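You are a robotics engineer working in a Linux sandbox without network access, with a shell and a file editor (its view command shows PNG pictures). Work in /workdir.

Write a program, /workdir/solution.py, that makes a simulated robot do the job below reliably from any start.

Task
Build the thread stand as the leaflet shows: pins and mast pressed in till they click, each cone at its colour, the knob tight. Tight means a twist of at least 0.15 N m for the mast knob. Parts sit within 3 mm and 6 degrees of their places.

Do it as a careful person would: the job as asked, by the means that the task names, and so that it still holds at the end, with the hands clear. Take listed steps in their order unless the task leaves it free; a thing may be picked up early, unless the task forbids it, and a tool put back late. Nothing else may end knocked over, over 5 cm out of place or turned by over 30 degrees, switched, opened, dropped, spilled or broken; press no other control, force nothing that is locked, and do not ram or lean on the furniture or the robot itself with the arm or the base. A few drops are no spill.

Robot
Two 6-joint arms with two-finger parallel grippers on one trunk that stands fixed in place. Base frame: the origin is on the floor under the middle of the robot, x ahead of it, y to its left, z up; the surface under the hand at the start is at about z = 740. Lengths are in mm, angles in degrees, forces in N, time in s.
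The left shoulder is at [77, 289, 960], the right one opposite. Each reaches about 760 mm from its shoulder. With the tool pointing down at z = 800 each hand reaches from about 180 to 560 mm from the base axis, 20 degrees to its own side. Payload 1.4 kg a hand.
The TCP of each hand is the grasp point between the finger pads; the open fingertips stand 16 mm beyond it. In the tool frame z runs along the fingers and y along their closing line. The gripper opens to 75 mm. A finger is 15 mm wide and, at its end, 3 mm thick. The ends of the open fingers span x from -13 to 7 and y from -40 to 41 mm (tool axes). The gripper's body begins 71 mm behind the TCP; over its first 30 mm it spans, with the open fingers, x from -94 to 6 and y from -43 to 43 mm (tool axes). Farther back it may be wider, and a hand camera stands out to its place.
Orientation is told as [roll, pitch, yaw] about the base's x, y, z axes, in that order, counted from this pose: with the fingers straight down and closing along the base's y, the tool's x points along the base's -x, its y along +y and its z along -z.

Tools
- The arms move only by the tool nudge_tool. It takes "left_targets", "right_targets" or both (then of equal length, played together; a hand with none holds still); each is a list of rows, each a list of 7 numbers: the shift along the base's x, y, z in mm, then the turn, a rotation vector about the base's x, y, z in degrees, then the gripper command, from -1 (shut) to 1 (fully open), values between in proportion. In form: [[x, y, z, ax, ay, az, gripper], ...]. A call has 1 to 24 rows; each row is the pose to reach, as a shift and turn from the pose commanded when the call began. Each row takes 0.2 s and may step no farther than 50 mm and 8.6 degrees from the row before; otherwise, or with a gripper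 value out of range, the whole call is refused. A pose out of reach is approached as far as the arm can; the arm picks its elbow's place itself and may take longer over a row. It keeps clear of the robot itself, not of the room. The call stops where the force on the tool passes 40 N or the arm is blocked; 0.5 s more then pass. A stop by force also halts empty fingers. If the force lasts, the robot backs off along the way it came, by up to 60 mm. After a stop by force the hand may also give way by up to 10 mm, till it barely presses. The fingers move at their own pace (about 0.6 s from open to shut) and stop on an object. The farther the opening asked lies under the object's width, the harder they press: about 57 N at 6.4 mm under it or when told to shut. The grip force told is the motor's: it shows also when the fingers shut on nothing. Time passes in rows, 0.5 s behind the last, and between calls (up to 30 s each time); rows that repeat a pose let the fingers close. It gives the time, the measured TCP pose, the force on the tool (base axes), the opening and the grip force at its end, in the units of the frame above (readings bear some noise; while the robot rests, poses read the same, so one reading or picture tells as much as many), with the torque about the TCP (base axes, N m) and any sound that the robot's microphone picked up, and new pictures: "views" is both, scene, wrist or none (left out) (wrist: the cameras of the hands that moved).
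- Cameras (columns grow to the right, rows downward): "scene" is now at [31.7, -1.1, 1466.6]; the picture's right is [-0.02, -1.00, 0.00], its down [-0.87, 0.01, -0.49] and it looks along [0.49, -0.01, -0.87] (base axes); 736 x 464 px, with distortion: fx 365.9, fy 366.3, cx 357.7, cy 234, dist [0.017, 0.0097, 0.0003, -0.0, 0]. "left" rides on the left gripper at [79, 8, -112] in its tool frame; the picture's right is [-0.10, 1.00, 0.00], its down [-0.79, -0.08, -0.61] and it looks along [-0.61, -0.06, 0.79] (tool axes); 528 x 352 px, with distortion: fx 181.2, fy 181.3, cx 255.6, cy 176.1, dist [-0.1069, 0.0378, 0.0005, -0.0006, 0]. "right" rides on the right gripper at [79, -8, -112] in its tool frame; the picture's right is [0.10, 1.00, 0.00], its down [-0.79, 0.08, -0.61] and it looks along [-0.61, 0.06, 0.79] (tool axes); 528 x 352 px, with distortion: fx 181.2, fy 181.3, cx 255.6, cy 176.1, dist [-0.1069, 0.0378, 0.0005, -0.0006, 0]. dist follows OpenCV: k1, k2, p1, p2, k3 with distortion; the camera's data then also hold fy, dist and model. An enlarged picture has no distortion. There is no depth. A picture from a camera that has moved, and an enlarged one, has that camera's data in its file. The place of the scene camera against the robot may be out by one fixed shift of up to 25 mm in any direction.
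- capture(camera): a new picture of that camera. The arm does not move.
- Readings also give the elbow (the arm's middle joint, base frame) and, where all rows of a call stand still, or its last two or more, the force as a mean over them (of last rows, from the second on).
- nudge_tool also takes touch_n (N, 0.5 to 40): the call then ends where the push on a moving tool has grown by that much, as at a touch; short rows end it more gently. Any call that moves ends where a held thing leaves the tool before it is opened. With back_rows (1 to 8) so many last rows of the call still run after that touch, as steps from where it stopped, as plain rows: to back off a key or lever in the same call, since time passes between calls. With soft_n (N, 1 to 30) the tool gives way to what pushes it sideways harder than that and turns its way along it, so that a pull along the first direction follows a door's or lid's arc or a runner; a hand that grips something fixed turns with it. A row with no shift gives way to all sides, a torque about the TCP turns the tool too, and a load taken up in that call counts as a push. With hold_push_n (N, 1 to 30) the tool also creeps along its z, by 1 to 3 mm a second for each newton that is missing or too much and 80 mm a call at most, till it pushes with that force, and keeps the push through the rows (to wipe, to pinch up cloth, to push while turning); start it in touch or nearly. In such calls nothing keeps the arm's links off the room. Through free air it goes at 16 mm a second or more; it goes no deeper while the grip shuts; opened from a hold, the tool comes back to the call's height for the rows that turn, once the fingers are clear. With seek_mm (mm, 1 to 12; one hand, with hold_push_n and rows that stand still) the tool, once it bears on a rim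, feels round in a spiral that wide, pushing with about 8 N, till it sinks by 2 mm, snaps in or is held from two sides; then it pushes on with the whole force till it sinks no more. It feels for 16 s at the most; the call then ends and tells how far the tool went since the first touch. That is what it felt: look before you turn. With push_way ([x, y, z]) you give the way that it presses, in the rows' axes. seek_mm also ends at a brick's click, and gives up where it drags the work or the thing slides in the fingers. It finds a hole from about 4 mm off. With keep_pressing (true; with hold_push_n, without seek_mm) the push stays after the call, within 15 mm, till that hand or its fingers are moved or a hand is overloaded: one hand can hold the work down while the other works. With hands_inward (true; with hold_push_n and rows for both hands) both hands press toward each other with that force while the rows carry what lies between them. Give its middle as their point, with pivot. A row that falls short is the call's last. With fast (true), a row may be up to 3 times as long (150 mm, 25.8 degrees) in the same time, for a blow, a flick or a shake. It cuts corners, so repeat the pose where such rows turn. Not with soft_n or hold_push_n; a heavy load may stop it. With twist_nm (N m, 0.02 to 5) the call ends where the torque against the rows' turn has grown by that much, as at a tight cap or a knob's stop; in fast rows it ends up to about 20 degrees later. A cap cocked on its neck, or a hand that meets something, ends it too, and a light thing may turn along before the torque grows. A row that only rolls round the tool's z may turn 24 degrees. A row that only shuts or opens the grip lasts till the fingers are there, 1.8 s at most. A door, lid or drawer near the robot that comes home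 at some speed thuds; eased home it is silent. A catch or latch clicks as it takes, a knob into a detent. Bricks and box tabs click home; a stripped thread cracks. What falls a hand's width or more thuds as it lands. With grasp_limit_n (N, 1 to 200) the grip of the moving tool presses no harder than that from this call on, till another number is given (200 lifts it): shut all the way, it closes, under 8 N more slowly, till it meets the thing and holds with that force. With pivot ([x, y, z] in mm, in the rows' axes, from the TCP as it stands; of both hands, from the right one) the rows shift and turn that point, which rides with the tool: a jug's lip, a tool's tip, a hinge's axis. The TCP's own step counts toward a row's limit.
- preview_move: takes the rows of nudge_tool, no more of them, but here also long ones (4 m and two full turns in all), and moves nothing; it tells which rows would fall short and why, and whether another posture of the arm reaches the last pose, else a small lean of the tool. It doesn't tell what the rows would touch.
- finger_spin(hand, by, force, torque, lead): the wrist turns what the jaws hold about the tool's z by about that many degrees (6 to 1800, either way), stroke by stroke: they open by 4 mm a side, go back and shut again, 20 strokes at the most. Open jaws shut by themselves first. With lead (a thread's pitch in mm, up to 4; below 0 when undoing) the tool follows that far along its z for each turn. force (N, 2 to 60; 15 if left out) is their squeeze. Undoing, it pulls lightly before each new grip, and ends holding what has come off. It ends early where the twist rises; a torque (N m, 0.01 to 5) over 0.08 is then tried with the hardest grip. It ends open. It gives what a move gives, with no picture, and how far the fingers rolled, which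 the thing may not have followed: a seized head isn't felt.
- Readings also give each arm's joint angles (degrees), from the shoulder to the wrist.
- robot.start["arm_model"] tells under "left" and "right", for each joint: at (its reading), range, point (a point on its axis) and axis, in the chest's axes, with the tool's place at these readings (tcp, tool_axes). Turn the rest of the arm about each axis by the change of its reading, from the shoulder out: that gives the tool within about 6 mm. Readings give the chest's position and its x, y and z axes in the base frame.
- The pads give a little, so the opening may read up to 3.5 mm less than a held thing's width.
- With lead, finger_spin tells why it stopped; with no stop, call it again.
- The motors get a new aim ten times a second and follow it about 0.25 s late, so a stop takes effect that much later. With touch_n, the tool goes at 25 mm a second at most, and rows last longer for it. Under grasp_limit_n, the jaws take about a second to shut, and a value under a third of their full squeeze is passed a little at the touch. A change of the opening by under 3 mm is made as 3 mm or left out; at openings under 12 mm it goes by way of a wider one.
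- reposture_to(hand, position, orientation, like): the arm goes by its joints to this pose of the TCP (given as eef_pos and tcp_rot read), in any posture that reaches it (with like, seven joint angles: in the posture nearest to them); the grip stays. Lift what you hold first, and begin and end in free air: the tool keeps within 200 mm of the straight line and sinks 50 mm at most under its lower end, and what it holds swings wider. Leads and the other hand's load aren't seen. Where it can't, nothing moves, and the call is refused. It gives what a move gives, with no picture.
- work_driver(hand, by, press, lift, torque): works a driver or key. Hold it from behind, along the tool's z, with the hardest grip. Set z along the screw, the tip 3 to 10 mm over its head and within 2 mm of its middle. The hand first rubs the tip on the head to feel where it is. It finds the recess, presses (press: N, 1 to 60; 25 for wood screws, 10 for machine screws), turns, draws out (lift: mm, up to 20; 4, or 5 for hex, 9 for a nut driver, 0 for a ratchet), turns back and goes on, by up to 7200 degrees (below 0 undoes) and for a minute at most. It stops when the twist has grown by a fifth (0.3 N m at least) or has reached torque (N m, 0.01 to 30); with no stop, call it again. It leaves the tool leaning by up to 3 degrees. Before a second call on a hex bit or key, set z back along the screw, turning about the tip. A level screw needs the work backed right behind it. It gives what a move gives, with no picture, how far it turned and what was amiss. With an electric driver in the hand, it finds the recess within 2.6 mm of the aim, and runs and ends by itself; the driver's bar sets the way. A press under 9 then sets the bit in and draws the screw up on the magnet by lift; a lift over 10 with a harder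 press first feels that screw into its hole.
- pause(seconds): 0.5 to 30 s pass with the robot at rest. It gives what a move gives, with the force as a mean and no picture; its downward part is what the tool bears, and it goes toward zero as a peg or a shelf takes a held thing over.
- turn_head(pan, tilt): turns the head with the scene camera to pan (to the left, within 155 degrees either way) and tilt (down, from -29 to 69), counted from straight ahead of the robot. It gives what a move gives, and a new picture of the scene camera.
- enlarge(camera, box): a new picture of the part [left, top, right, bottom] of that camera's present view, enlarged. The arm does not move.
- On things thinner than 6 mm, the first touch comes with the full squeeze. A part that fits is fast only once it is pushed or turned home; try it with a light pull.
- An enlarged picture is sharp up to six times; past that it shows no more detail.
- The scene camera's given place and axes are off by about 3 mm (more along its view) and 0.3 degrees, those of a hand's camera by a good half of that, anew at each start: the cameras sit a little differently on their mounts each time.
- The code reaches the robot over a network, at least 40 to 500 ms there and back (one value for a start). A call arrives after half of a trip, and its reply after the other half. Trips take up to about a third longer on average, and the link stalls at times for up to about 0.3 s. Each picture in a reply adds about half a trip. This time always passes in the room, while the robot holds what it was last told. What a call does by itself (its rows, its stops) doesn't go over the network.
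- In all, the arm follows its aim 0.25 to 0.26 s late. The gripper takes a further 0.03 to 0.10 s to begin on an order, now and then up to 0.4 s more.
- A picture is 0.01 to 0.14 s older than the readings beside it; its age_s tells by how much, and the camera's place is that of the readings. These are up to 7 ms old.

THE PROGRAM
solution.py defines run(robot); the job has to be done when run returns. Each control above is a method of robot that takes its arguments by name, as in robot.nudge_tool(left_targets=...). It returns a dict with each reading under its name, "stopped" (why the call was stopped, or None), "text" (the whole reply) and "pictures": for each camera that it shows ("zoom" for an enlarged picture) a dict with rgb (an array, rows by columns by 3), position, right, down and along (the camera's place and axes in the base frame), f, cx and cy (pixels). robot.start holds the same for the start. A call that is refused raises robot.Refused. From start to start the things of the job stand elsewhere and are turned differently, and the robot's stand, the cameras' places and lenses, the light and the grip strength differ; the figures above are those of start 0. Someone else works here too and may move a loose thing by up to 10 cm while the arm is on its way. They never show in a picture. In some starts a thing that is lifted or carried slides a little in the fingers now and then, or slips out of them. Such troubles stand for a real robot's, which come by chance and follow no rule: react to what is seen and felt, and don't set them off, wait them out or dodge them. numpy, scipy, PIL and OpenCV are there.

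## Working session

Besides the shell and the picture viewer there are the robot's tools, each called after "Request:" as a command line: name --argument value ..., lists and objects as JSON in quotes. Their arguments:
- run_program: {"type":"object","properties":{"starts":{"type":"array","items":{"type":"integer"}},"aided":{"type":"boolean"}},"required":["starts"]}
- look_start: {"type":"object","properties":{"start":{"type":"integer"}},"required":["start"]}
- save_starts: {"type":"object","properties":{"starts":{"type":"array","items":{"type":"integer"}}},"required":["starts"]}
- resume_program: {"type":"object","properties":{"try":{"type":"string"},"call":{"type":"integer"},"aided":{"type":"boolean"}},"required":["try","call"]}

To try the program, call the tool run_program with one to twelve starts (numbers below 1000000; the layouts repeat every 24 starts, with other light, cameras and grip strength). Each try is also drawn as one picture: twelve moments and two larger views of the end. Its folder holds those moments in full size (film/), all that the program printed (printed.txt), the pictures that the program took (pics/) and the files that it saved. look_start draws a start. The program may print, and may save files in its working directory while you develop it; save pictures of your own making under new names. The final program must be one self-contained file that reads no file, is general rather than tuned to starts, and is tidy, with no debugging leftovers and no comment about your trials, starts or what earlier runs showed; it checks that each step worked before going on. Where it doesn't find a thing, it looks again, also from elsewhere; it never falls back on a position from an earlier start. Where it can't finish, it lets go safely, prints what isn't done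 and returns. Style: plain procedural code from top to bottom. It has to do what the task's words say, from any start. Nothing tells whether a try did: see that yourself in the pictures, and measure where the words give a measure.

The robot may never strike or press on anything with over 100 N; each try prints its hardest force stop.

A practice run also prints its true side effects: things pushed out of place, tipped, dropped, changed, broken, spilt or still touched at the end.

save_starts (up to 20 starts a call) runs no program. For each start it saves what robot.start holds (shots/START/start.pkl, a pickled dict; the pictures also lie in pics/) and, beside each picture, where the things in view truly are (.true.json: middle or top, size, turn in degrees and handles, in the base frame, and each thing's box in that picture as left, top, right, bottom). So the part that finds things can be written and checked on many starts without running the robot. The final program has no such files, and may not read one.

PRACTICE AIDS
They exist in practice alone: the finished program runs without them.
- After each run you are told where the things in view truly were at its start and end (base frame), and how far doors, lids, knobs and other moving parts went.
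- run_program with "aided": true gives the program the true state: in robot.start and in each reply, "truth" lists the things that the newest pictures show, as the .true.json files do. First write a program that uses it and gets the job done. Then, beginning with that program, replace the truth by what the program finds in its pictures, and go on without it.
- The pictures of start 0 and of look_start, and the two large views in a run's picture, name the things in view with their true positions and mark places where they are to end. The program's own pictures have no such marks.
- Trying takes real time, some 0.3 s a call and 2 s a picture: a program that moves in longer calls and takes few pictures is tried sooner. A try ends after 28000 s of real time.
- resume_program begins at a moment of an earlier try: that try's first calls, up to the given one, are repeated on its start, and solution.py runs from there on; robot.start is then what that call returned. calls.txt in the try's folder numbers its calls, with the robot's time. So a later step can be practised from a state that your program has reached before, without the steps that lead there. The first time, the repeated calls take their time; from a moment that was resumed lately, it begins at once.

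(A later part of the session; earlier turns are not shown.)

```bash
cd /workdir/dev/src; cat 60_parts.py
```

```text
# ---------------------------------------------------------------- finding the parts

# Hue, saturation and brightness, each from .. to, where the mat counts as a grey of .25.
TINTS = {
    'yellow': ((38, 62, .68, 1, .15, 9), (42, 62, .45, 1, .15, 9)), 'green': ((90, 150, .24, 1, .1, 9),),
    'red': ((-18, 13, .4, 1, .12, 9),), 'blue': ((200, 240, .24, 1, .12, 9),),
    'knob': ((12, 33, .66, 1, .22, 9), (8, 24, .8, 1, .1, 9), (12, 38, .66, 1, .6, 9),
             (12, 33, .6, 1, .6, 9), (12, 29, .5, 1, .4, 9)),
    'bar': ((138, 195, .11, .5, .1, 9),), 'disc': ((-40, 320, 0, .17, .37, .72),),
    'holder': ((-40, 320, 0, .27, .31, 9),), 'pin': ((-40, 320, 0, .62, .08, .75),),
    'mast': ((-40, 320, 0, .62, .08, .75),), 'rack': ((26, 46, .3, .75, .16, 9),),
    'block': ((26, 46, .3, .75, .16, 9),), 'leaflet': ((-40, 320, 0, .22, .42, 9),),
}

# The ways in which a thing can rest, as turns from upright.
STANDING, HEADSTAND = (0, 0, 0), (180, 0, 0)
RESTS = {
    'pin': (STANDING, (0, 90, 0)), 'disc': (STANDING,), 'holder': (STANDING, (0, 98.2, 0), HEADSTAND),
    'cone': (STANDING, (0, 95.3, 0)), 'mast': (STANDING, (0, 90, 0), (69.28, 69.28, 69.28)), 'bar': (STANDING,),
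    'knob': (STANDING, HEADSTAND, (0, 90, 0)), 'rack': (STANDING,), 'block': (STANDING,),
    'leaflet': ((0, 30, 0),),
}
STEEL = ('pin', 'mast')
FIXTURES = ('leaflet', 'rack', 'block')
PEDESTAL, SOCKET = 8., 12.
FAIR = .42  # the least share of a thing's outline that lies on edges where it truly is


def tint_of(thing):
    return thing.get('colour', thing['kind'])


def on_mat(points, margin=0.):
    x, y, _ = np.moveaxis((points - S['base'][0]) @ S['base'][1], -1, 0)
    return (np.abs(x + 70.15) < 174.15 - margin) & (np.abs(y) < 374 - margin)


def ground(points, width=0.):
    """The height of what a thing of that half width would rest on at points: the base, the mat or the table."""
    x, y, _ = np.moveaxis((points - S['base'][0]) @ S['base'][1], -1, 0)
    on_deck = (np.abs(x + 9.5) < 45.5) & (np.abs(y) < 158)
    return np.where(on_deck, DECK, np.where(on_mat(points, -width), MAT, TABLE))


def fixture(kind):
    return next(thing for thing in S['fixed'] if thing['kind'] == kind)


def resting_pose(kind, axes, spot):
    """The pose of a thing with its middle over a spot and its lowest point as high as that."""
    middle = axes[:, 2] * height_of(kind) / 2
    return spot - [middle[0], middle[1], (hull_points(kind) @ axes[2]).min()], axes


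def is_upright(thing):
    return thing['pose'][1][2, 2] > .9


def sample(image, view, points):
    pixels = project(view, points).astype(np.float32).reshape(-1, points.shape[-2], 2)
    values = [cv2.remap(image, pixels[k:k + 30000], None, cv2.INTER_LINEAR) for k in range(0, len(pixels), 30000)]
    return np.concatenate(values).reshape(points.shape[:-1] + image.shape[2:])


def balance(view):
    """Takes the mat's colour as this camera's grey."""
    spots = np.array([on_base(x, y, MAT - DECK)[0] for x in range(-230, 100, 15) for y in range(-360, 361, 15)])
    spots = spots[in_view(view, spots)]
    spots = spots[~hidden(view, spots)]
    if len(spots) > 60:
        S['grey'][view['camera']] = np.median(sample(view['image'], view, spots), 0)


def tint_map(view, tint):
    if 'hsv' not in view:
        view['even'] = (view['image'] * .25 / S['grey'][view['camera']]).astype(np.float32)
        view['hsv'] = cv2.cvtColor(view['even'], cv2.COLOR_RGB2HSV)
        view['hsv'][..., 0] = (view['hsv'][..., 0] + 40) % 360 - 40
    masks = [cv2.inRange(view['hsv'], np.float32(limits[::2]), np.float32(limits[1::2])) for limits in TINTS[tint]]
    return (np.max(masks, 0) > 0).astype(np.float32)


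def silhouette(thing, eye, count):
    """Points round a thing as it shows from a place, the way out of it at each, and which lie on a cone's card."""
    points = hull_of(thing)
    sight = unit(middle_of(thing) - eye)
    local = (points - eye) @ swing(-UP, sight)
    flat = -1000 * local[:, :2] / local[:, 2:]
    ring = cv2.convexHull(flat.astype(np.float32), returnPoints=False).ravel()
    ring = np.r_[ring, ring[0]]
    way = np.r_[0, np.cumsum(np.linalg.norm(np.diff(flat[ring], axis=0), axis=1))]
    at = np.interp((np.arange(count) + .5) / count * way[-1], way, np.arange(len(ring)))
    start, end = points[ring[at.astype(int)]], points[ring[at.astype(int) + 1]]
    rim = start + (at % 1)[:, None] * (end - start)
    out = np.cross(end - start, sight)
    out *= (np.sign(((rim - middle_of(thing)) * out).sum(1)) / np.linalg.norm(out, axis=1))[:, None]
    heights = (rim - thing['pose'][0]) @ thing['pose'][1][:, 2]
    return rim, out, (thing['kind'] == 'cone') & ((heights < 3) | (heights > 76.5))


def likeness(view, tinted, kind, rim, out, card, step):
    """How well each point of a silhouette fits: the thing's tint inside, and something else outside."""
    inner, outer = sample(tinted, view, rim - 1.3 * step * out), sample(tinted, view, rim + step * out)
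    change = sample(view['even'], view, rim - step * out) - sample(view['even'], view, rim + step * out)
    edge = np.minimum(np.linalg.norm(change, axis=-1) / .12, 1)
    if kind in STEEL:
        return inner * edge
    return np.where(card, edge * (1 - outer) * inner.mean(-1, keepdims=True) ** .5,
                    inner * (.2 + .5 * edge + .3 * (1 - outer)))


def ends_agree(view, thing):
    """Whether the end that a cone or the knob shows looks as it should: that tells which way it stands."""
    eye = (view['pose'][0] - thing['pose'][0]) @ thing['pose'][1]
    top, height = eye[2] > 0, height_of(thing['kind'])

    def ring(image, z, radius):
        return sample(image, view, placed(ring_edge(z * UP, radius, 12), thing['pose'])[:, :3]).mean()

    if thing['kind'] not in ('cone', 'knob') or abs(unit(eye)[2]) < .25:
        return 1.
    if thing['kind'] == 'knob':
        return float(top == (ring(view['image'], height * top, 1) > .75 * ring(view['image'], height * top, 5.5)))
    tinted = tint_map(view, tint_of(thing))
    shares = (ring(tinted, 75.5, 14), 1 - ring(tinted, height, 3)) if top else (1 - ring(tinted, 0, 18), 1 - ring(tinted, 0, 7))
    return float(np.minimum(1.6 * np.array(shares), 1).mean())


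def evidence(view, thing):
    """How well a view bears a thing's pose out, from 0 to 1; None where too little of it shows."""
    rim, out, card = silhouette(thing, view['pose'][0], 60)
    keep = in_view(view, rim, 3)
    keep[keep] = ~hidden(view, rim[keep] - 1.5 * out[keep], [thing])
    if keep.sum() < 16:
        return None
    step = max(1.2, 1.3 * length(middle_of(thing) - view['pose'][0]) / view['f'])
    tinted = tint_map(view, tint_of(thing))
    return float(likeness(view, tinted, thing['kind'], rim[keep], out[keep], card[keep], step).mean())


def fit_thing(thing, views, spread, reach, frame=None, plays=()):
    """Fits a thing's pose to views; plays are the covariances of the cameras' places, if these are not exact.

    The spread is that of its place and turn, in the room's axes or in a frame; reach is that of the search in mm.
    Returns the pose and the share of its outline that lies on edges.
    """
    kind, pose = thing['kind'], thing['pose']
    (middle, axes), axis = frame or (middle_of(thing), EYE3), pose[1][:, 2]
    scale = min(length(middle_of(thing) - view['pose'][0]) / view['f'] for view in views)

    def outcome(x):
        angles = axes @ x[3:6]
        turned = turn(angles - (angles @ axis) * axis * is_round(kind))
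        return middle + axes @ x[:3] + turned @ (pose[0] - middle), turned @ pose[1]

    def scenes(x):
        shifts = np.r_[x[6:], 0, 0, 0].reshape(-1, 3)
        return [(view, placed(edges, outcome(x)), shifted(view['pose'], shift))
                for view, edges, shift in zip(views, models, shifts)]

    prior = block_diag(np.diag(np.square(spread)), *plays)
    x, share = None, 0.
    for reaches in (np.geomspace(max(reach / scale, 2.5), 2.5, 5), (2.5, 1.5)):
        now = thing if x is None else dict(thing, pose=outcome(x))
        models = [outline(now, view['pose'][0], max(1.5, 2 * scale, size_of(kind) / 20)) for view in views]
        models = [edges[visible(view, placed(edges, now['pose']), [thing])] for view, edges in zip(views, models)]
        x, _, share, _ = fit_edges(scenes, prior, reaches, x)
    return outcome(x), share


def contrasts(view, points, across):
    """How plainly a view shows an edge at points, from 0 to 1; middling where it does not show them."""
    inner, outer = sample(view['image'], view, points - across), sample(view['image'], view, points + across)
    contrast = np.linalg.norm(inner - outer, axis=-1) / (.04 + .1 * np.linalg.norm(inner + outer, axis=-1))
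    shown = in_view(view, points) & (sample(view['blocked'], view, points) == 0)
    return np.where(shown, np.minimum(contrast, 1), .4)


def edge_scores(view, thing, slides):
    """How well a thing's outline lies on edges of a view, for each of many shifts."""
    edges = placed(outline(thing, view['pose'][0], max(2.5, size_of(thing['kind']) / 15)), thing['pose'])
    across = edge_normals(view, edges)[1] @ view['pose'][1][:, :2].T
    return contrasts(view, edges[:, :3] + slides[:, None], across).mean(1)


def foot_score(view, thing):
    """How plainly a view shows a pin or the mast to end at its foot, from 0 to 1."""
    rim, out, _ = silhouette(thing, view['pose'][0], 240)
    downward = -out @ thing['pose'][1][:, 2]
    foot = downward > .75 * downward.max()
    return min(2.5 * np.median(contrasts(view, rim[None, foot], out[foot])), 1.) * in_view(view, rim[foot]).all()


def refit(thing, views, plays, starts, slides, spread, frame=None):
    """Fits a thing that may be well off its pose, from the best of some starts with all of the slides.

    Takes the fit on as its pose if enough of its outline lies on edges of the first view; returns that share.
    A pin or mast that hangs in a hand, whose frame is then given, is apt to slide down, and as its long sides
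    fit anywhere, its foot has to show.
    """
    before, hull, hangs = thing['pose'], hull_of(thing), frame is not None and thing['kind'] in STEEL

    def drawback(poses):
        moved = hull_points(thing['kind'])[::3] @ poses[1].T + poses[0][..., None, :] - hull[::3]
        moved = np.linalg.norm(moved * [1, 1, .2 if hangs else 1], axis=-1).mean(-1)
        return .1 * np.tanh(moved / 5) + .003 * moved

    def credit(pose):
        return foot_score(views[0], dict(thing, pose=pose)) if hangs else 1.

    trials = []
    for start in starts:
        scores = sum(weight * edge_scores(view, dict(thing, pose=start), slides) for view, weight in zip(views, (.75, .25)))
        scores = scores * credit(start) - drawback(shifted(start, slides))
        for _ in range(3):
            best = slides[scores.argmax()]
            trials.append((scores.max(), shifted(start, best)))
            scores[np.linalg.norm(slides - best, axis=1) < 3.5] = -1
    fits = []
    for thing['pose'] in [before] + [pose for _, pose in sorted(trials, key=lambda trial: -trial[0])[:4 + 2 * hangs]]:
        fits.append(fit_thing(thing, views, spread, 2.5, frame, plays))
    note('refit', fits, before, [credit(fit[0]) for fit in fits])  #DEV
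    thing['pose'] = max(fits, key=lambda fit: fit[1] * credit(fit[0]) - drawback(fit[0]))[0]
    share = fit_thing(thing, views[:1], (.4, .4, .4, .2, .2, .2), 0, None, plays[:1])[1] * credit(thing['pose'])
    if share < FAIR:
        thing['pose'] = before
    return share


def resting_spread(thing, shift):
    turns = not (is_round(thing['kind']) and abs(thing['pose'][1][2, 2]) > .9)
    return np.array([shift, shift, .2, .3, .3, 60 * shift / size_of(thing['kind']) if turns else .1])


def unexplained(view, thing):
    """Marks the pixels that show neither the leaflet nor one of the other parts."""
    mask = np.ones(view['rgb'].shape[:2], np.float32)
    for known in standing_things([thing]):
        if known['kind'] in (*HOLDS, 'leaflet') and in_view(view, hull_of(known), -200).all():
            cv2.fillConvexPoly(mask, cv2.convexHull(project(view, hull_of(known)).round().astype(np.int32)), 0)
    return mask


def resting_axes(kind, rest):
    if kind == 'leaflet':
        yaws = np.arange(-24, 25, 2.)
    elif kind in FIXTURES or (kind != 'bar' and rest in (STANDING, HEADSTAND)):
        yaws = [0.]
    else:
        yaws = np.arange(0, 180 if kind == 'bar' else 360, min(250 / size_of(kind), 15))
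    return [S['base'][1] @ about_z(yaw) @ turn(rest) for yaw in yaws]


def sockets(kind):
    """Where the foot of a pin or of the mast can be while it stands: in its holder or in the base."""
    stand = fixture('rack' if kind == 'pin' else 'block')['pose']
    spots = [on_base(0, y, z)[0] for y in (PIN_HOLES if kind == 'pin' else (0,)) for z in (-SOCKET, 5 - SOCKET)]
    if stand is not None:
        spots += [stand[0] + y * stand[1][:, 1] for y in (np.arange(-75, 76) if kind == 'pin' else (0,))]
    return np.array(spots)


def candidates(view, thing, rests, lift):
    """The likeliest poses of a thing in a view, best first and well apart."""
    kind, eye = thing['kind'], view['pose'][0]
    pace = 7. if kind == 'leaflet' else 2.5
    free = unexplained(view, thing)
    tinted = tint_map(view, tint_of(thing)) * free
    blur = 1.2 * pace * view['f'] / length(S['base'][0] - eye)
    near = cv2.GaussianBlur(tinted, (0, 0), blur) + .2 * cv2.GaussianBlur(1 - free, (0, 0), blur)
    if kind in STEEL:
        detail = np.abs(view['even'] - cv2.GaussianBlur(view['even'], (0, 0), blur)).sum(2)
        near *= cv2.GaussianBlur(detail, (0, 0), blur) > .03
    x, y = np.meshgrid(np.arange(-340, 300, pace), np.arange(-560, 560, pace))
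    grid = np.stack([x.ravel(), y.ravel(), 0 * x.ravel()], 1) @ S['base'][1].T + S['base'][0]
    found = []
    for rest in rests:
        overhang = 0. if rest in (STANDING, HEADSTAND) else .8 * SHAPES[kind][0][3]
        grid[:, 2] = TABLE if kind == 'leaflet' else ground(grid, overhang) + lift * on_mat(grid)
        spots = grid[grid[:, 2] == MAT] if kind in ('rack', 'block') else grid
        if kind in STEEL and rest == STANDING:
            spots = sockets(kind)
        else:
            middle = middle_of(dict(kind=kind, pose=resting_pose(kind, turn(rest), np.zeros(3))))
            spots = spots[sample(near, view, (spots + middle)[:, None])[:, 0] > .25]
        spots = spots[in_view(view, spots + [0, 0, 10])]
        cells = spots[:, 0] // 110 * 100 + spots[:, 1] // 110
        for cell in np.unique(cells):
            here = spots[cells == cell]
            for axes in resting_axes(kind, rest):
                rim, out, card = silhouette(dict(kind=kind, pose=resting_pose(kind, axes, here.mean(0))), eye, 36)
                rims = rim + (here - here.mean(0))[:, None]
                shown = sample(free, view, rims - pace * out)
                scores = (likeness(view, tinted, kind, rims, out, card, .8 * pace) * shown).sum(1) / (.7 * shown + .3).sum(1)
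                for _ in range(3 if kind == 'pin' else 1):
                    best = scores.argmax()
                    found.append((scores[best], rest, resting_pose(kind, axes, here[best])))
                    scores[np.linalg.norm(here - here[best], axis=1) < 20] = 0
    chosen = []
    for score, rest, pose in sorted(found, key=lambda entry: -entry[0]):
        if score > .3 and not any(rest == r and length(pose[0] - p[0]) < 15 for r, p in chosen):
            chosen.append((rest, pose))
    return [pose for _, pose in chosen[:6]]


def score_fit(view, thing, spread, reach):
    """Fits a thing to a view; returns how sure the find is, from 0 to about 1, and the share that lies on edges."""
    thing['pose'], share = fit_thing(thing, [view], spread, reach)
    seen = evidence(view, thing) or 0
    if seen and thing['kind'] not in STEEL:
        seen = max(seen, share - .25)
    return seen + .4 * (share - .8) - .4 * (1 - ends_agree(view, thing)), share


def search(view, thing, rests, lift):
    """Looks for a thing all over a view; returns how sure the find is.

    A part that fits badly as it would rest on a level may lean on the edge of something.
    """
    kind, best = thing['kind'], (0., None)
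    for thing['pose'] in candidates(view, thing, rests, lift):
        fixed = kind in FIXTURES or (kind in STEEL and is_upright(thing))
        play = 8. if kind == 'leaflet' else .6 if kind in STEEL and fixed else 3.
        score, share = score_fit(view, thing, resting_spread(thing, play), 1.4 * play + 1)
        found = [(score, thing['pose'])]
        if not fixed and .3 < score and share < .55:
            level = thing['pose']
            for step in ((0, 0, 0, 0, 0, 0), *(np.r_[0, 0, 4, way * np.cross(UP, level[1][:, 2])] for way in (-7, 7))):
                thing['pose'] = displaced(level, np.array(step, float))
                found.append((score_fit(view, thing, (3, 3, 3, 6, 6, 6), 6.)[0] - .08, thing['pose']))
        note('candidate', thing, found, share)  #DEV
        best = max([best] + [entry for entry in found if entry[0] > .5], key=lambda entry: entry[0])
    thing['pose'] = best[1]
    return best[0]
```

```bash
cd /workdir/dev/src; cat 70_plan.py 85_survey.py
```

```text
# ---------------------------------------------------------------- planning

# Points of the pads (x and z in the tool's axes), from their middle to the corners of their tip.
PADS = ((-2.5, 2), (-2.5, 7), (-2.5, 11), (1.5, 12.7), (-6, 12.7))

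# Where a thing may be taken: how far along its y, how high, from which side, and what that costs.
HOLDS = {
    'pin': ((0, 60, 0, 0), (0, 48, 0, .5), (0, 70, 0, .5)),
    'disc': ((0, 2.4, 0, 0), (0, 3.6, 0, 1), (0, 4.8, 0, 3)),
    'holder': ((0, 14, 0, 0), (0, 21, 0, 1)),
    'cone': ((0, 50, 0, 0), (0, 38, 0, 1), (0, 64, 0, .5), (0, 22, 0, 3)),
    'mast': tuple((0, z, yaw, cost) for z, cost in ((110, 0), (80, .5), (138, .5)) for yaw in (0, 90)),
    'bar': tuple((y, 4, 90, abs(y) / 40) for y in (-120, -90, -60, -30, 0)),
    'knob': ((0, 11.5, 0, 0),),
}
PAD_COSTS = {'disc': (0, 0, 0, 1.5, 1.5), 'holder': (0, 0, .7, 3, 3), 'bar': (0, 0, 1, 4, 4), 'knob': (0, 0, .5, 2, 2)}
LOW_THINGS = ('mat', 'cleats', 'base', 'pedestal', 'disc')
SPARE = 7.
CORNERWISE = 24.
HOP = 6.
PIN_TOP = DECK - SOCKET + 82


@functools.cache
def grasps(kind):
    """All ways to hold a thing: the tool's poses in the thing's axes, the widths and the costs.

    The hand's camera should see the knob from the side.  A holder that lies may also be taken by its ends.
    """
    poses, widths, costs = [], [], []
    form, low, high, a, b = next(piece for piece in SHAPES[kind] if piece[2] > HOLDS[kind][0][1])
    tilts = np.arange(-60, 61, 5.) if kind in ('disc', 'bar') else np.arange(-60, 160, 7.5)
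    skews = (0, -CORNERWISE, CORNERWISE) if kind == 'bar' else (0,)
    for (y, z, yaw, cost), tilt, skew in itertools.product(HOLDS[kind], tilts, skews):
        for (x, depth), extra in zip(PADS, PAD_COSTS.get(kind, (0, .7, 2, 5, 5))):
            axes = turn([0, skew, 0]) @ leaning(yaw, tilt)
            poses.append(([0, y, z] - axes @ [x, 0, depth], axes))
            widths.append(2 * (np.interp(z - 8, (low, high), (a, b)) if form == 'round' else a if yaw else b))
            costs.append(cost + extra + 8 * bool(skew) + 6 * (kind == 'knob' and tilt < 0))
    for side, (x, depth) in itertools.product((-90, 90), PADS[:3]) if kind == 'holder' else ():
        axes = turn([side, 0, 0])
        poses.append((height_of(kind) / 2 * UP - axes @ [x, 0, depth], axes))
        widths.append(height_of(kind))
        costs.append(2 + depth / 10)
    return stacked(poses), np.array(widths), np.array(costs)


def twins(kind, pose):
    """The poses that look like a pose."""
    turns = np.array([about_z(yaw) for yaw in range(0, 360, 15 if is_round(kind) else 180)])
    return compose(pose, (np.zeros((len(turns), 3)), turns))


def way_out(thing, pose):
    """How far a thing has to be lifted from a pose till it is free."""
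    holes = np.array([on_base(0, y)[0] for y in PIN_HOLES])
    if thing['kind'] in STEEL and pose[1][2, 2] > .9:
        top = DECK if ground(pose[0]) == DECK else MAT + height_of('rack' if thing['kind'] == 'pin' else 'block')
        return top - pose[0][2]
    if np.linalg.norm((holes - pose[0])[:, :2], axis=1).min() < 8:
        return PIN_TOP - pose[0][2]
    return max(0., on_base(0, 0, height_of('mast') - SOCKET)[0][2] - pose[0][2]) if pose[0][2] > PIN_TOP else 0.


def grasp_costs(hand, thing, pose, last=False, choices=None):
    """What each grasp costs with the thing at a pose, and the tool's pose for it.

    At their last place, discs and holders may slide down the last bit of their pin by themselves,
    while pins and the mast need the hand's camera to look down at their foot, past the cones.
    """
    poses, widths = choices or grasps(thing['kind'])[:2]
    drop = last * {'disc': 8., 'holder': 4.}.get(thing['kind'], 0.)
    places, axes = twins(thing['kind'], pose)
    tools = compose((places[:, None], axes[:, None]), poses)
    costs = np.full(tools[0].shape[:2], np.inf)
    margin = reach_margin(hand, tools)
    able = (margin > 0) & (tools[1][..., 2, 2] < -.2) & (np.abs(tools[1][..., 2, 1]) < .55)
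    able &= compose(tools, ((-2, 0, 15), EYE3))[0][..., 2] + drop > ground(pose[0], 20) - 12 * (ground(pose[0]) < DECK)
    chosen = tools[0][able], tools[1][able]
    if able.any():
        margin = np.minimum(margin[able], reach_margin(hand, raised(chosen, way_out(thing, pose) + 15)))
        points, radii = arm_points(hand, chosen, np.broadcast_to(widths + 2 * SPARE, able.shape)[able])
        points[..., 2] += drop
        others = standing_things([thing])
        wary = radii + np.minimum(np.linalg.norm(points[0] - points[0, 0], axis=1) / 15, 6) * (radii > 0)
        floor = np.minimum((points[..., 2] - wary).min(1) - TABLE, 10)
        floor = np.minimum(floor, gaps(points, wary, [t for t in others if t['kind'] in LOW_THINGS], 10.))
        able[able] = keep = (floor > -.3) & (margin > 0)
        points, floor, margin = points[keep], floor[keep], margin[keep]
    if able.any():
        tall, chosen = [t for t in others if t['kind'] not in LOW_THINGS], (tools[0][able], tools[1][able])
        gap = gaps(points, radii, tall, 25.)
        own = gaps(points, radii, [dict(thing, pose=raised(pose, drop))], 4.)
        angles, steep = joints_for(hand, chosen)[0], np.degrees(np.arccos(-chosen[1][:, 2, 2]))
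        cost = 5 * np.exp(-margin / 10) + 3 * np.exp(-floor / 1.5) + 12 * np.exp(-gap / 4) + 2 * np.exp(-gap / 12)
        cost += ((angles[:, 4] - 90) / 50) ** 2 + (angles[:, 5] / 100) ** 2 + ((steep - 25) / 35) ** 2
        cost += (np.maximum(angles[:, 0], 0) / 62) ** 4
        if last and thing['kind'] in STEEL:
            eyes, looks = compose(chosen, S[hand]['mount'])
            sights = np.linspace(pose[0] + 25 * UP, eyes + 25 * UP, 30, axis=1)
            cost += 6 * np.exp(-np.maximum(gaps(sights, np.zeros(30), tall, 25.), 0) / 6) * (thing['kind'] == 'mast')
            cost += (np.maximum(looks[:, 2, 2], 0) / .13) ** 2
        costs[able] = np.where((gap > 0) & (own > 2), cost, np.inf)
    best, each = costs.argmin(0), np.arange(len(widths))
    return costs[best, each], (tools[0][best, each], tools[1][best, each])


def free_places(thing, lying):
    """Places where a thing can be put down, to be taken anew or by the other hand."""
    kind, others = thing['kind'], standing_things([thing])
    if kind in STEEL and not lying:
        holes = [on_base(0, y, 4 - SOCKET) for y in PIN_HOLES * (kind == 'pin')]
        return [hole for hole in holes if not any(length(hole[0] - t['pose'][0]) < 15 for t in others)]
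    spots = np.array([on_base(x, y, MAT - DECK)[0] for x in range(-220, 1, 12) for y in range(-216, 217, 12)])
    far = np.max([np.linalg.norm((spots - shoulder(hand))[:, :2], axis=1) for hand in HANDS], 0)
    places = []
    for yaw in range(0, 360, 30) if lying else (0,):
        axes = S['base'][1] @ about_z(yaw) @ turn(RESTS[kind][lying])
        hulls = hull_of(dict(kind=kind, pose=resting_pose(kind, axes, np.zeros(3)))) + spots[:, None]
        room = gaps(hulls, np.zeros(hulls.shape[1]), [t for t in others if t['kind'] != 'mat'], 45.)
        worth = np.where((room > 12) & on_mat(hulls, 25 if lying else 8).all(1), room - far / 10, -np.inf)
        for _ in range(2 if lying else 4):
            if np.isfinite(worth.max()):
                best = spots[worth.argmax()]
                places.append(resting_pose(kind, axes, best))
                worth[np.linalg.norm(spots - best, axis=1) < 90] = -np.inf
    return places


def plan(thing, goal, limit=np.inf):
    """The first move of the cheapest way to bring a thing to its goal, if that costs less than the limit.

    Grasps like those that have failed with the thing cost more, so that the next try differs.
    """
    kind = thing['kind']
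    (spots, turns), widths, extras = grasps(kind)
    extras = np.array([extras, extras], float)
    for side, k in thing['failures']:
        apart = np.linalg.norm(spots - spots[k], axis=1) / 20 + np.linalg.norm(turns - turns[k], axis=(1, 2)) / .4
        extras[side] += 4 * np.exp(-apart)
    places = [thing['pose'], goal]
    tables = [[grasp_costs(hand, thing, thing['pose']) for hand in HANDS],
              [grasp_costs(hand, thing, goal, True) for hand in HANDS]]
    best = None
    for stage in range(2 + (kind not in ('disc', 'bar'))):
        least = sum(min(costs.min() for costs, _ in table) for table in tables[:2])
        if least + (HOP, 2 * HOP + 3, 2 * HOP + 6)[stage] >= limit:
            break
        for place in free_places(thing, stage == 2) if stage else ():
            places.append(place)
            tables.append([grasp_costs(hand, thing, place) for hand in HANDS])
        costs = np.array([[costs for costs, _ in table] for table in tables]) + extras / 2
        moves = costs[:, None] + costs + HOP
        rest = np.where(np.arange(len(places)) == 1, 0, np.inf)
        for _ in range(3):
            rest = np.minimum(rest, (moves.min((2, 3)) + rest).min(1))
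        totals = moves[0] + rest[:, None, None]
        to, side, k = np.unravel_index(totals.argmin(), totals.shape)
        if totals.min() < limit:
            limit = totals.min()
            take, give = ((tables[at][side][1][0][k], tables[at][side][1][1][k]) for at in (0, to))
            best = dict(cost=limit, thing=thing, hand=HANDS[side], choice=(side, k), width=widths[k], take=take,
                        give=give, origin=thing['pose'], place=places[to], last=to == 1)
    return best


# ---------------------------------------------------------------- keeping track of the parts

SURE = .68


def find(view, thing, first=False):
    """Searches a view for a thing; steel parts are likelier to stand than to lie."""
    kind = thing['kind']
    lift = PEDESTAL if kind in ('disc', 'bar') and not thing['handled'] else 0.
    score = search(view, thing, (STANDING,), lift) if kind in STEEL else 0.
    if score < SURE and not (first and kind in STEEL):
        standing = thing['pose']
        lying = search(view, thing, RESTS[kind][kind in STEEL:], lift)
        thing['pose'], score = (thing['pose'], lying) if lying >= score else (standing, score)
    note('found', thing, view, score)  #DEV
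    return score


def inspect(thing):
    """Checks a thing's pose in a close-up of the head camera, and makes it exact.

    A part that was felt to go home counts as there unless it shows elsewhere.
    """
    view = close_up('scene', hull_of(thing), 40)
    steady = thing['kind'] in STEEL and is_upright(thing)
    before = thing['pose']  #DEV
    score, share = score_fit(view, thing, np.ones(6) if steady else resting_spread(thing, 2.), 3.5)
    note('say', 'inspect', tint_of(thing), score, share, difference(thing['pose'], before), thing['home'])  #DEV
    note('view', 'inspect', view, [thing])  #DEV
    if thing['home']:
        score = max(score, share + .15, .6)
    if score < SURE:
        pose, again = thing['pose'], find(view, thing)
        if again < score + .1:
            thing['pose'] = pose
        else:
            score, thing['home'] = again, thing['home'] and length(thing['pose'][0] - pose[0]) < 6
    thing.update(exact=True, score=score, seen=None)
    if score < .5:
        thing['pose'] = None


def survey(kind):
    """Brings the poses of all loose things up to date, and those of one kind of part exactly."""
    for hand in HANDS:
        park(hand)
    view = close_up('scene', [on_base(x, y, -20)[0] for x in (-300, 230) for y in (-480, 480)], 0)
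    balance(view)
    loose = [thing for thing in S['fixed'] + S['parts'] if thing['kind'] in RESTS and not thing['done']]
    for thing in loose:
        if thing['kind'] == kind and thing['pose'] is not None and not thing['exact']:
            inspect(thing)
        if thing['pose'] is not None and thing['seen'] and (evidence(view, thing) or 0) < .7 * thing['seen'] - .05:
            note('say', 'lost', tint_of(thing), thing['seen'], evidence(view, thing))  #DEV
            thing['pose'] = None
    for thing in loose:
        if thing['pose'] is None:
            score = find(enlarged('scene') if thing['kind'] == 'leaflet' else view, thing, thing['kind'] != kind)
            thing.update(score=score, exact=False)
            if thing['kind'] == kind and thing['pose'] is not None:
                inspect(thing)
    for thing in loose:
        thing['seen'] = thing['pose'] and evidence(view, thing)
    note('view', 'survey', view, loose)  #DEV


def lookout(hand, spot):
    """A pose from which a hand's camera sees a spot well clear of the fingers."""
    eye, axes = S[hand]['mount']
    ray = unit(axes @ [0, -.5, 1])
    poses = []
    for tilt, height in itertools.product(range(-15, 41, 5), (990, 1030, 1070)):
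        turned = leaning(heading(spot - shoulder(hand)), tilt)
        sight = turned @ ray
        poses.append((spot + sight * (height - spot[2]) / sight[2] - turned @ eye, turned))
    return within_reach(hand, max(poses, key=lambda pose: min(reach_margin(hand, pose), 25) + 30 * -(pose[1] @ ray)[2]))


def hunt(thing):
    """Looks for a thing with the hand cameras, first where something like it was seen or where it left the hand."""
    spots = [on_base(x, y, MAT - DECK)[0] for y in (-130, -390, 130, 390) for x in (110, -50, -200)]
    if thing['last_seen'] is not None:
        spots.sort(key=lambda spot: length(spot - thing['last_seen']))
    if thing['pose'] is not None:
        spots.insert(0, middle_of(thing))
    for spot in spots:
        hand = min(HANDS, key=lambda side: length(spot - shoulder(side)))
        park(other(hand))
        travel(hand, lookout(hand, spot))
        locate(hand)
        if find(close_up(hand, spot, 110), thing) > .52:
            view = close_up(hand, hull_of(thing), 40)
            found = find(view, thing) > .6
            note('view', 'hunt', view, [thing])  #DEV
            if found:
                thing.update(score=1., exact=True, seen=None)
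                return
    thing['pose'] = None
```

```bash
cd /workdir/dev/src; cat 80_handling.py
```

```text
# ---------------------------------------------------------------- taking and putting

SQUEEZE = {'pin': 200, 'mast': 200, 'bar': 30, 'disc': 8, 'holder': 15, 'cone': 15, 'knob': 20}
AIM = {'pin': .9, 'disc': .9, 'mast': .7, 'bar': .8, 'knob': .6}
STIFFNESS = np.array([300., 430., 260., 20., 20., 20.])  # of the joints, in N m a radian

# Where a part is offered to its hole or pin, try after try: so far away from the shoulder, and to the left.
OFFERS = ((0, 0), (0, 0), (1.5, 0), (-1.5, 0), (0, 1.3), (0, -1.3), (2.8, 0), (-2.8, 0))


def within_reach(hand, pose, pull=0.):
    """The pose drawn toward the shoulder by pull; to be in reach it is drawn further or tilted outward."""
    inward = unit((shoulder(hand) - pose[0]) * [1, 1, 0])
    pulls, tilts = (grid.ravel() for grid in np.meshgrid(np.arange(0, 200, 2.), np.arange(21)))
    turns = np.array([turn(2 * k * np.cross(UP, inward)) for k in range(21)])
    poses = pose[0] + (pull + pulls[:, None]) * inward, turns[tilts] @ pose[1]
    best = np.argmin(pulls + 4 * tilts - 100 * np.minimum(reach_margin(hand, poses), 0))
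    return poses[0][best], poses[1][best]


def is_near(a, b, shift, angle):
    step = difference(a, b)
    return length(step[:3]) < shift and length(step[3:]) < angle


def route(hand, corners):
    """Poses from corner to corner, along straight lines of the joints."""
    path = corners[:1]
    for start, end in zip(corners, corners[1:]):
        a, b, step = joints_for(hand, start)[0], joints_for(hand, end)[0], difference(end, start)
        count = 1 + int(max(length(step[:3]) / 32, length(step[3:]) / 6, np.abs(b - a).max() / 9))
        path += [true_of(hand, forward(hand, a + (b - a) * (k + 1) / count)) for k in range(count)]
    return path


def travel(hand, goal):
    """Goes to a pose in free air by the lowest way that keeps the arm and its load clear of things."""
    start, best = tool(hand), (-np.inf, None)
    ways = ((885, 0), (930, 0), (930, 60), (970, 0), (970, 70), (1020, 0), (1020, 90), (1070, 40), (1070, 140), (1120, 80))
    for level, pull in ((0, 0),) * is_near(start, goal, 20, 12) + ways:
        vias = [within_reach(hand, raised(end, level - end[0][2]), pull) for end in (start, goal) if level > end[0][2]]
        path = route(hand, [start, *vias, goal])
        poses = stacked(path)
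        points, radii = bulk(hand, poses)
        gap = np.minimum(gaps(points, radii, standing_things(), 30.), (points[..., 2] - radii).min(1) - TABLE)
        needed = [gap[k] - 2 + .2 * np.linalg.norm(poses[0] - poses[0][k], axis=1) for k in (0, -1)]
        slack = (gap - np.minimum(np.minimum(*needed), 25)).min()
        if slack > best[0] + 1:
            best = (slack, path[1:])
        if slack >= 0:
            break
    note('travel', hand, level, pull, best[0], len(best[1]))  #DEV
    stopped = move(hand, *best[1], rest=2)
    if stopped:
        raise Trouble(f'the {hand} hand was stopped on its way: {stopped}')
    anchor(hand)


def park(hand):
    """Takes a hand to its side, out of the head camera's sight and of the other hand's way."""
    pose = np.array([215., -515. * side_of(hand), 1005.]), leaning(-50 * side_of(hand), 0)
    if length(tool(hand)[0] - pose[0]) > 40:
        travel(hand, pose)


def calibrate(hand):
    """Looks at the base in three postures, to learn the errors of an arm's readings."""
    fingers = []
    for x, y, z, yaw, tilt in ((-170, -50, 200, 0, 15), (-130, 10, 140, -25, 30), (-120, -110, 130, 25, 35)):
        place = on_base(x, y * side_of(hand), z)[0]
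        travel(hand, within_reach(hand, (place, leaning(heading(place - shoulder(hand)) + yaw * side_of(hand), tilt))))
        find_mount(hand, fingers)
        view = locate(hand)
        if hand not in S['grey'] and view['located']:
            balance(view)
    if hand not in S['grey']:
        raise Trouble(f'the {hand} camera does not find the base')
    park(hand)


def lower(hand, goal, point=(0, 0, 0), touch=9.):
    """Takes a point of the tool gently down as for a pose; returns how much is left, and whether it touched."""
    goal = shifted(tool(hand), miss_of(hand, goal, point))
    for _ in range(4):
        before = tool(hand)[0][2]
        stopped = move(hand, goal, shift=5., touch_n=touch)
        left = -miss_of(hand, goal, point)[2]
        if not stopped or left < 1.5 or before - tool(hand)[0][2] < 1.5 or S[hand]['lost']:
            break
    return left, bool(stopped)


def lift(hand, height, pace=16.):
    """Takes the tool straight up, as far as its reach allows; returns why it stopped."""
    return move(hand, *[within_reach(hand, raised(tool(hand), share * height)) for share in (.3, .6, 1)], shift=pace, rest=0)


def holds_something(hand):
    thing = S[hand]['holds']
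    return thing is not None and not S[hand]['lost'] and thing['width'] - 6 < opening(hand) < thing['width'] + 5


def check_hold(hand):
    if not holds_something(hand):
        raise Trouble(f'the {S[hand]["holds"]["kind"]} is not between the fingers')


def depth_play(view, point, spread):
    """The play of a camera that is unsure only of how far away a point is."""
    ray = unit(point - view['pose'][0])
    return .01 * EYE3 + spread ** 2 * np.outer(ray, ray)


def measure_held(hand, loaded=False):
    """Finds how a thing lies in the fingers, where it may have slid and swivelled; returns whether it was seen.

    The hand's camera cannot well tell how far away it is, so the head's camera looks too.
    """
    thing = S[hand]['holds']
    located = locate(hand, loaded)['located']
    place, axes = tool(hand)
    thing['pose'] = pose = held_pose(hand)
    pads, steel = place + 7 * axes[:, 2], thing['kind'] in STEEL
    count, pace = (32, 80 / length(pose[0] - pads)) if steel else (8, min(7.5, 160 / size_of(thing['kind'])))
    starts = [compose((pads, turn(k * pace * axes[:, 1])), shifted(pose, -pads)) for k in range(-count, count + 1)]
    slides = np.array([(x, 0, z) for x in range(-14, 15, 2) for z in range(-14, 15, 2)]) @ axes.T
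    hull = hull_of(thing)
    hull = hull[np.linalg.norm(hull - pose[0], axis=1) < 95]
    if steel:
        starts += [shifted(pose, slide * pose[1][:, 2]) for slide in np.arange(-33, 20, 1.5)]
        slides, hull = np.zeros((1, 3)), np.vstack([hull, point_of(thing, -25)])
    views = [close_up(hand, hull, 16)]
    plays = [depth_play(views[0], pose[0], 2.)]
    if located and not loaded:
        views.append(head_view(hull, 30))
        plays.append(.4 * EYE3)
    note('before', 'held', thing, views)  #DEV
    share = refit(thing, views, plays, starts, slides, (2, 1, 2, .7, 3, .7), (place, axes))
    note('after', 'held', thing, views, share, hand)  #DEV
    thing['in_hand'] = compose(inverse((place, axes)), thing['pose'])
    return share >= FAIR


def gauge(hand):
    """The true pose of a held thing that may bear on something, which bends the arm more than its readings tell."""
    arm, thing = S[hand], S[hand]['holds']
    unloaded = arm['errors'], arm['doubt'], thing['in_hand']
    if thing['kind'] in STEEL:
        locate(hand, True)
    else:
        measure_held(hand, True)
    pose = held_pose(hand)
    note('look', hand, thing)  #DEV
    arm['errors'], arm['doubt'], thing['in_hand'] = unloaded
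    return pose


def fingertips(pose, width=0.):
    """The height of the fingers' lowest point at a pose."""
    return (np.vstack(finger_points(width)) @ pose[1][2]).min() + pose[0][2]


def height_over(thing, pose):
    """How far the tool has to rise from a grasp till its fingers are well above the thing."""
    return max(hull_of(thing)[:, 2].max() - fingertips(pose) + 10, 28.)


def sight(hand, thing):
    """Makes a thing's pose exact in a close-up of a hand's camera; one that lies may lean on something."""
    depth = 3. if locate(hand)['located'] else 1.
    view = close_up(hand, hull_of(thing), 18)
    middle, across = middle_of(thing), unit(np.cross(UP, thing['pose'][1][:, 2]))
    lying = abs(thing['pose'][1][2, 2]) < .9
    turns = [turn(pitch * across + yaw * UP) for pitch in (-20, -10, 0, 10, 20) for yaw in (-8, 0, 8)] if lying else [EYE3]
    starts = [compose((middle, turned), shifted(thing['pose'], -middle)) for turned in turns]
    slides = np.array(list(itertools.product(np.arange(-9, 9.1, 1.5), repeat=2))) @ view['pose'][1][:, :2].T
    lean = 4. if lying else 1.5
    note('before', 'take', thing, [view])  #DEV
    share = refit(thing, [view], [depth_play(view, middle, depth)], starts, slides, (2.5, 2.5, 1.5, lean, lean, 3))
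    note('after', 'take', thing, [view], share, hand)  #DEV
    if share < FAIR:
        thing['missed_at'] = middle
        raise Trouble(f'the {thing["kind"]} is not where it was')


def take(step):
    """Takes a thing as planned and lifts it free."""
    hand, thing = step['hand'], step['thing']
    kind, planned = thing['kind'], compose(inverse(step['take']), thing['pose'])
    rise = height_over(thing, step['take'])
    S[hand].update(grip=grip_for(step['width'] + 2 * SPARE), lost=False)
    travel(hand, within_reach(hand, raised(step['take'], rise)))
    sight(hand, thing)
    grasp = compose(thing['pose'], inverse(planned))
    settle(hand, within_reach(hand, raised(grasp, rise - 5)), 2.)
    left, touched = lower(hand, grasp)
    if left > 5:
        raise Trouble(f'the fingers met something above the {kind}')
    settle(hand, raised(grasp, left + 1.5) if touched else grasp, 1.2)
    set_opening(hand, 0, grasp_limit_n=SQUEEZE[kind])
    slip = difference(compose(inverse(tool(hand)), thing['pose']), planned) * [1, 0, 1, 0, 1, 0]
    thing.update(in_hand=displaced(planned, slip), width=step['width'], home=False, handled=True)
    step['origin'], S[hand]['holds'] = thing['pose'], thing
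    note('state', hand, 'shut', grasp)  #DEV
    check_hold(hand)
    stopped = move(hand, raised(tool(hand), way_out(thing, thing['pose']) + 4), shift=8., rest=0)
    if stopped or lift(hand, 22):
        raise Trouble(f'the {kind} did not come up with the fingers')


def release(hand):
    """Opens the fingers and takes them up."""
    thing = S[hand]['holds']
    set_opening(hand, min(opening(hand), thing['width'] + 5) + 2 * SPARE - 1, grasp_limit_n=200)
    S[hand]['holds'] = None
    lift(hand, height_over(thing, tool(hand)) + (0 if thing['kind'] in STEEL else way_out(thing, thing['pose']) / 2))


def press(hand, seat):
    """Pushes a held pin or mast down from its seat's pose, harder and harder, till it clicks.

    The soft joints give way to the push, so each is commanded further by as much as it will give.
    """
    angles = joints_for(hand, seat)[0]
    give = np.degrees(np.degrees(-joint_slopes(hand, angles, S[hand]['holds']['in_hand'][0])[2]) / 1000 / STIFFNESS)
    for force in range(2, 60, 6):
        stopped = 'snap' in S['heard'] or drive(hand, [angles + force * give], rest=2)['stopped']
        note('press', hand, force, seat, give)  #DEV
        if stopped or tool(hand)[0][2] < seat[0][2] - 11:
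            break
    drive(hand, [angles + 3 * give], rest=2)
    note('press', hand, 'eased', seat, give)  #DEV
    return 'snap' in S['heard']


def dip(hand, mouth):
    """Lines the held thing up over its hole or pin and dips it in; returns whether it went in.

    The shoulder dips it in alone, as the other joints would stick and jerk.
    """
    thing = S[hand]['holds']
    kind, foot = thing['kind'], thing['in_hand'][0]
    way = joint_slopes(hand, read_angles(hand), foot)[:, 1]
    along = way / way[2]
    settle(hand, shifted(mouth, 3.5 * along), AIM.get(kind, 1.3), foot, along)
    command, depth = joints(hand, S[hand]['command'])[0], 4.5 - miss_of(hand, mouth, foot)[2]
    ahead = command[1] - read_angles(hand)[1]
    steps = np.linspace(.4, 1, 3) * (JOINT_PLAY[1] - ahead - depth / way[2])
    drive(hand, [command + [0, step, 0, 0, 0, 0] for step in steps])
    note('say', 'dipped', miss_of(hand, mouth, foot), S['reading'][hand + '_force'])  #DEV
    if kind != 'knob':
        move(hand, shifted(tool(hand), miss_of(hand, raised(mouth, -8), foot)), shift=2.)
    check_hold(hand)
    place, axes = gauge(hand)
    miss = compose(mouth, thing['in_hand'])[0] - place
    note('say', 'dip', miss, 'read', miss_of(hand, mouth, foot), 'tilt', np.degrees(np.arccos(min(axes[2, 2], 1))), S['reading'][hand + '_force'])  #DEV
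    if kind == 'knob':
        return miss[2] > 1.5 and length(miss[:2]) < 2.2 and axes[2, 2] > .985
    level = axes[2, 2] > (.9 if kind == 'disc' and length(miss[:2]) < 4 else .985)
    return (miss[2] > 4 and level) or 'snap' in S['heard']


def set_down(hand, goal, entry, last):
    """Lowers the held thing, over its pin or into its hole if it has one; returns whether it got there."""
    thing = S[hand]['holds']
    kind, foot, seat = thing['kind'], thing['in_hand'][0], compose(goal, thing['in_hand'])[0][2]
    S['heard'] = ''
    if not entry or kind == 'cone':
        settle(hand, raised(goal, entry + 5), 1.5, foot)
    elif not dip(hand, raised(goal, entry)):
        return False
    if kind in STEEL and entry:
        if entry > SOCKET + 1:
            lower(hand, raised(goal, 2), foot, 6.)
        return not last or press(hand, goal)
    if kind == 'knob' and last:
        return True
    if kind == 'bar' and last:
        lower(hand, raised(goal, -1), foot, 6.)
        above = gauge(hand)[0][2] - seat
        note('say', 'bar above its seat', above)  #DEV
        return above < 2.3
    threaded = entry and kind in ('disc', 'holder')
    left, _ = lower(hand, raised(goal, max(0., seat + 1.5 - fingertips(goal, opening(hand))) if threaded else 0.), foot)
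    note('state', hand, 'lowered', goal)  #DEV
    return left < (entry - 15 if threaded else 8)


def aim(step):
    """The tool's pose that has the held thing at its place, however it lies in the fingers by now."""
    hand, thing, (place, axes) = step['hand'], step['thing'], step['place']
    now = step['give'][1] @ thing['in_hand'][1]
    if is_round(thing['kind']):
        axes = swing(now[:, 2], axes[:, 2]) @ now
    else:
        axes = max(twins(thing['kind'], (place, axes))[1], key=lambda twin: (twin * now).sum())
    pose = compose((place, axes), inverse(thing['in_hand']))
    if not is_near(pose, step['give'], 8, 10):
        hold = stacked([inverse(thing['in_hand'])]), np.array([thing['width']])
        costs, tools = grasp_costs(hand, thing, step['place'], step['last'], hold)
        note('say', 'replan', difference(pose, step['give']), costs)  #DEV
        if not np.isfinite(costs[0]):
            raise Trouble(f'the {thing["kind"]} lies badly in the fingers')
        pose = step['give'] = tools[0][0], tools[1][0]
    return pose


def hover(step, height):
    """Brings the held thing over its place and measures it there; returns whether it was seen."""
    hand = step['hand']
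    for _ in range(3):
        goal = aim(step)
        travel(hand, within_reach(hand, raised(goal, height)))
        check_hold(hand)
        seen = measure_held(hand)
        if is_near(aim(step), goal, 12, 12):
            return seen
    raise Trouble(f'the {step["thing"]["kind"]} does not stay put in the fingers')


def put(step):
    """Brings the held thing to its place and lets it go."""
    hand, thing = step['hand'], step['thing']
    entry, unseen = way_out(thing, step['place']), 0
    for ahead, aside in OFFERS if entry else OFFERS[:2]:
        unseen += not hover(step, entry + 20)
        if unseen > 1:
            break
        goal = shifted(aim(step), about_z(heading(step['place'][0] - shoulder(hand))) @ [ahead, aside, 0])
        note('say', 'offer', ahead, aside)  #DEV
        if move(hand, raised(goal, entry + 7), shift=8., rest=2):
            raise Trouble(f'the {thing["kind"]} met something or slipped')
        locate(hand)
        if set_down(hand, goal, entry, step['last']):
            check_hold(hand)
            thing.update(pose=step['place'], home='snap' in S['heard'] or (step['last'] and thing['kind'] != 'knob'))
            release(hand)
            return
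        check_hold(hand)
        lift(hand, goal[0][2] + entry + 20 - tool(hand)[0][2], 8.)
    raise Trouble(f'the {thing["kind"]} does not go into its place')


def let_go(hand):
    """Opens the fingers where they are and takes them up."""
    width = opening(hand) if S[hand]['holds'] is None else S[hand]['holds']['width']
    S[hand]['holds'] = None
    set_opening(hand, max(width, opening(hand)) + 2 * SPARE, grasp_limit_n=200)
    lift(hand, 60)


def lay_down(hand):
    """Lowers the held thing to a free spot of the mat, just as it lies in the fingers."""
    thing = S[hand]['holds']
    spots = [place for place, _ in free_places(dict(thing, kind='disc'), False)]
    spot = min(spots, key=lambda place: length(place - shoulder(hand)), default=tool(hand)[0])
    axes = leaning(heading(spot - shoulder(hand)), 20)
    hull = hull_of(dict(thing, pose=held_pose(hand, (np.zeros(3), axes))))
    low = min(hull[:, 2].min(), fingertips((np.zeros(3), axes)))
    goal = np.r_[(spot - hull.mean(0))[:2], ground(spot) + 1 - low], axes
    travel(hand, within_reach(hand, raised(goal, 40)))
    lower(hand, within_reach(hand, goal))
    thing['pose'] = held_pose(hand)


def recover(step):
    """After something went wrong, puts down what the hand still holds and leaves the hand in free air."""
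    hand, thing = step['hand'], step['thing']
    thing.update(failures=thing['failures'] + [step['choice']], last_seen=tool(hand)[0])
    places = [step['origin']]
    if holds_something(hand) and thing['kind'] != 'bar':
        places += [place for lying in range(1 + (thing['kind'] != 'disc')) for place in free_places(thing, lying)]
    tries = 0
    for place in places:
        way = dict(step, give=step['take'], place=place, last=False)
        with contextlib.suppress(Trouble, S['robot'].Refused):
            if holds_something(hand) and tries < 3:
                aim(way)
                tries += 1
                note('say', 'putting back', place[0] - S['base'][0])  #DEV
                put(way)
                return
    with contextlib.suppress(Trouble, S['robot'].Refused):
        if holds_something(hand):
            note('say', 'laying down')  #DEV
            lay_down(hand)
    let_go(hand)
```

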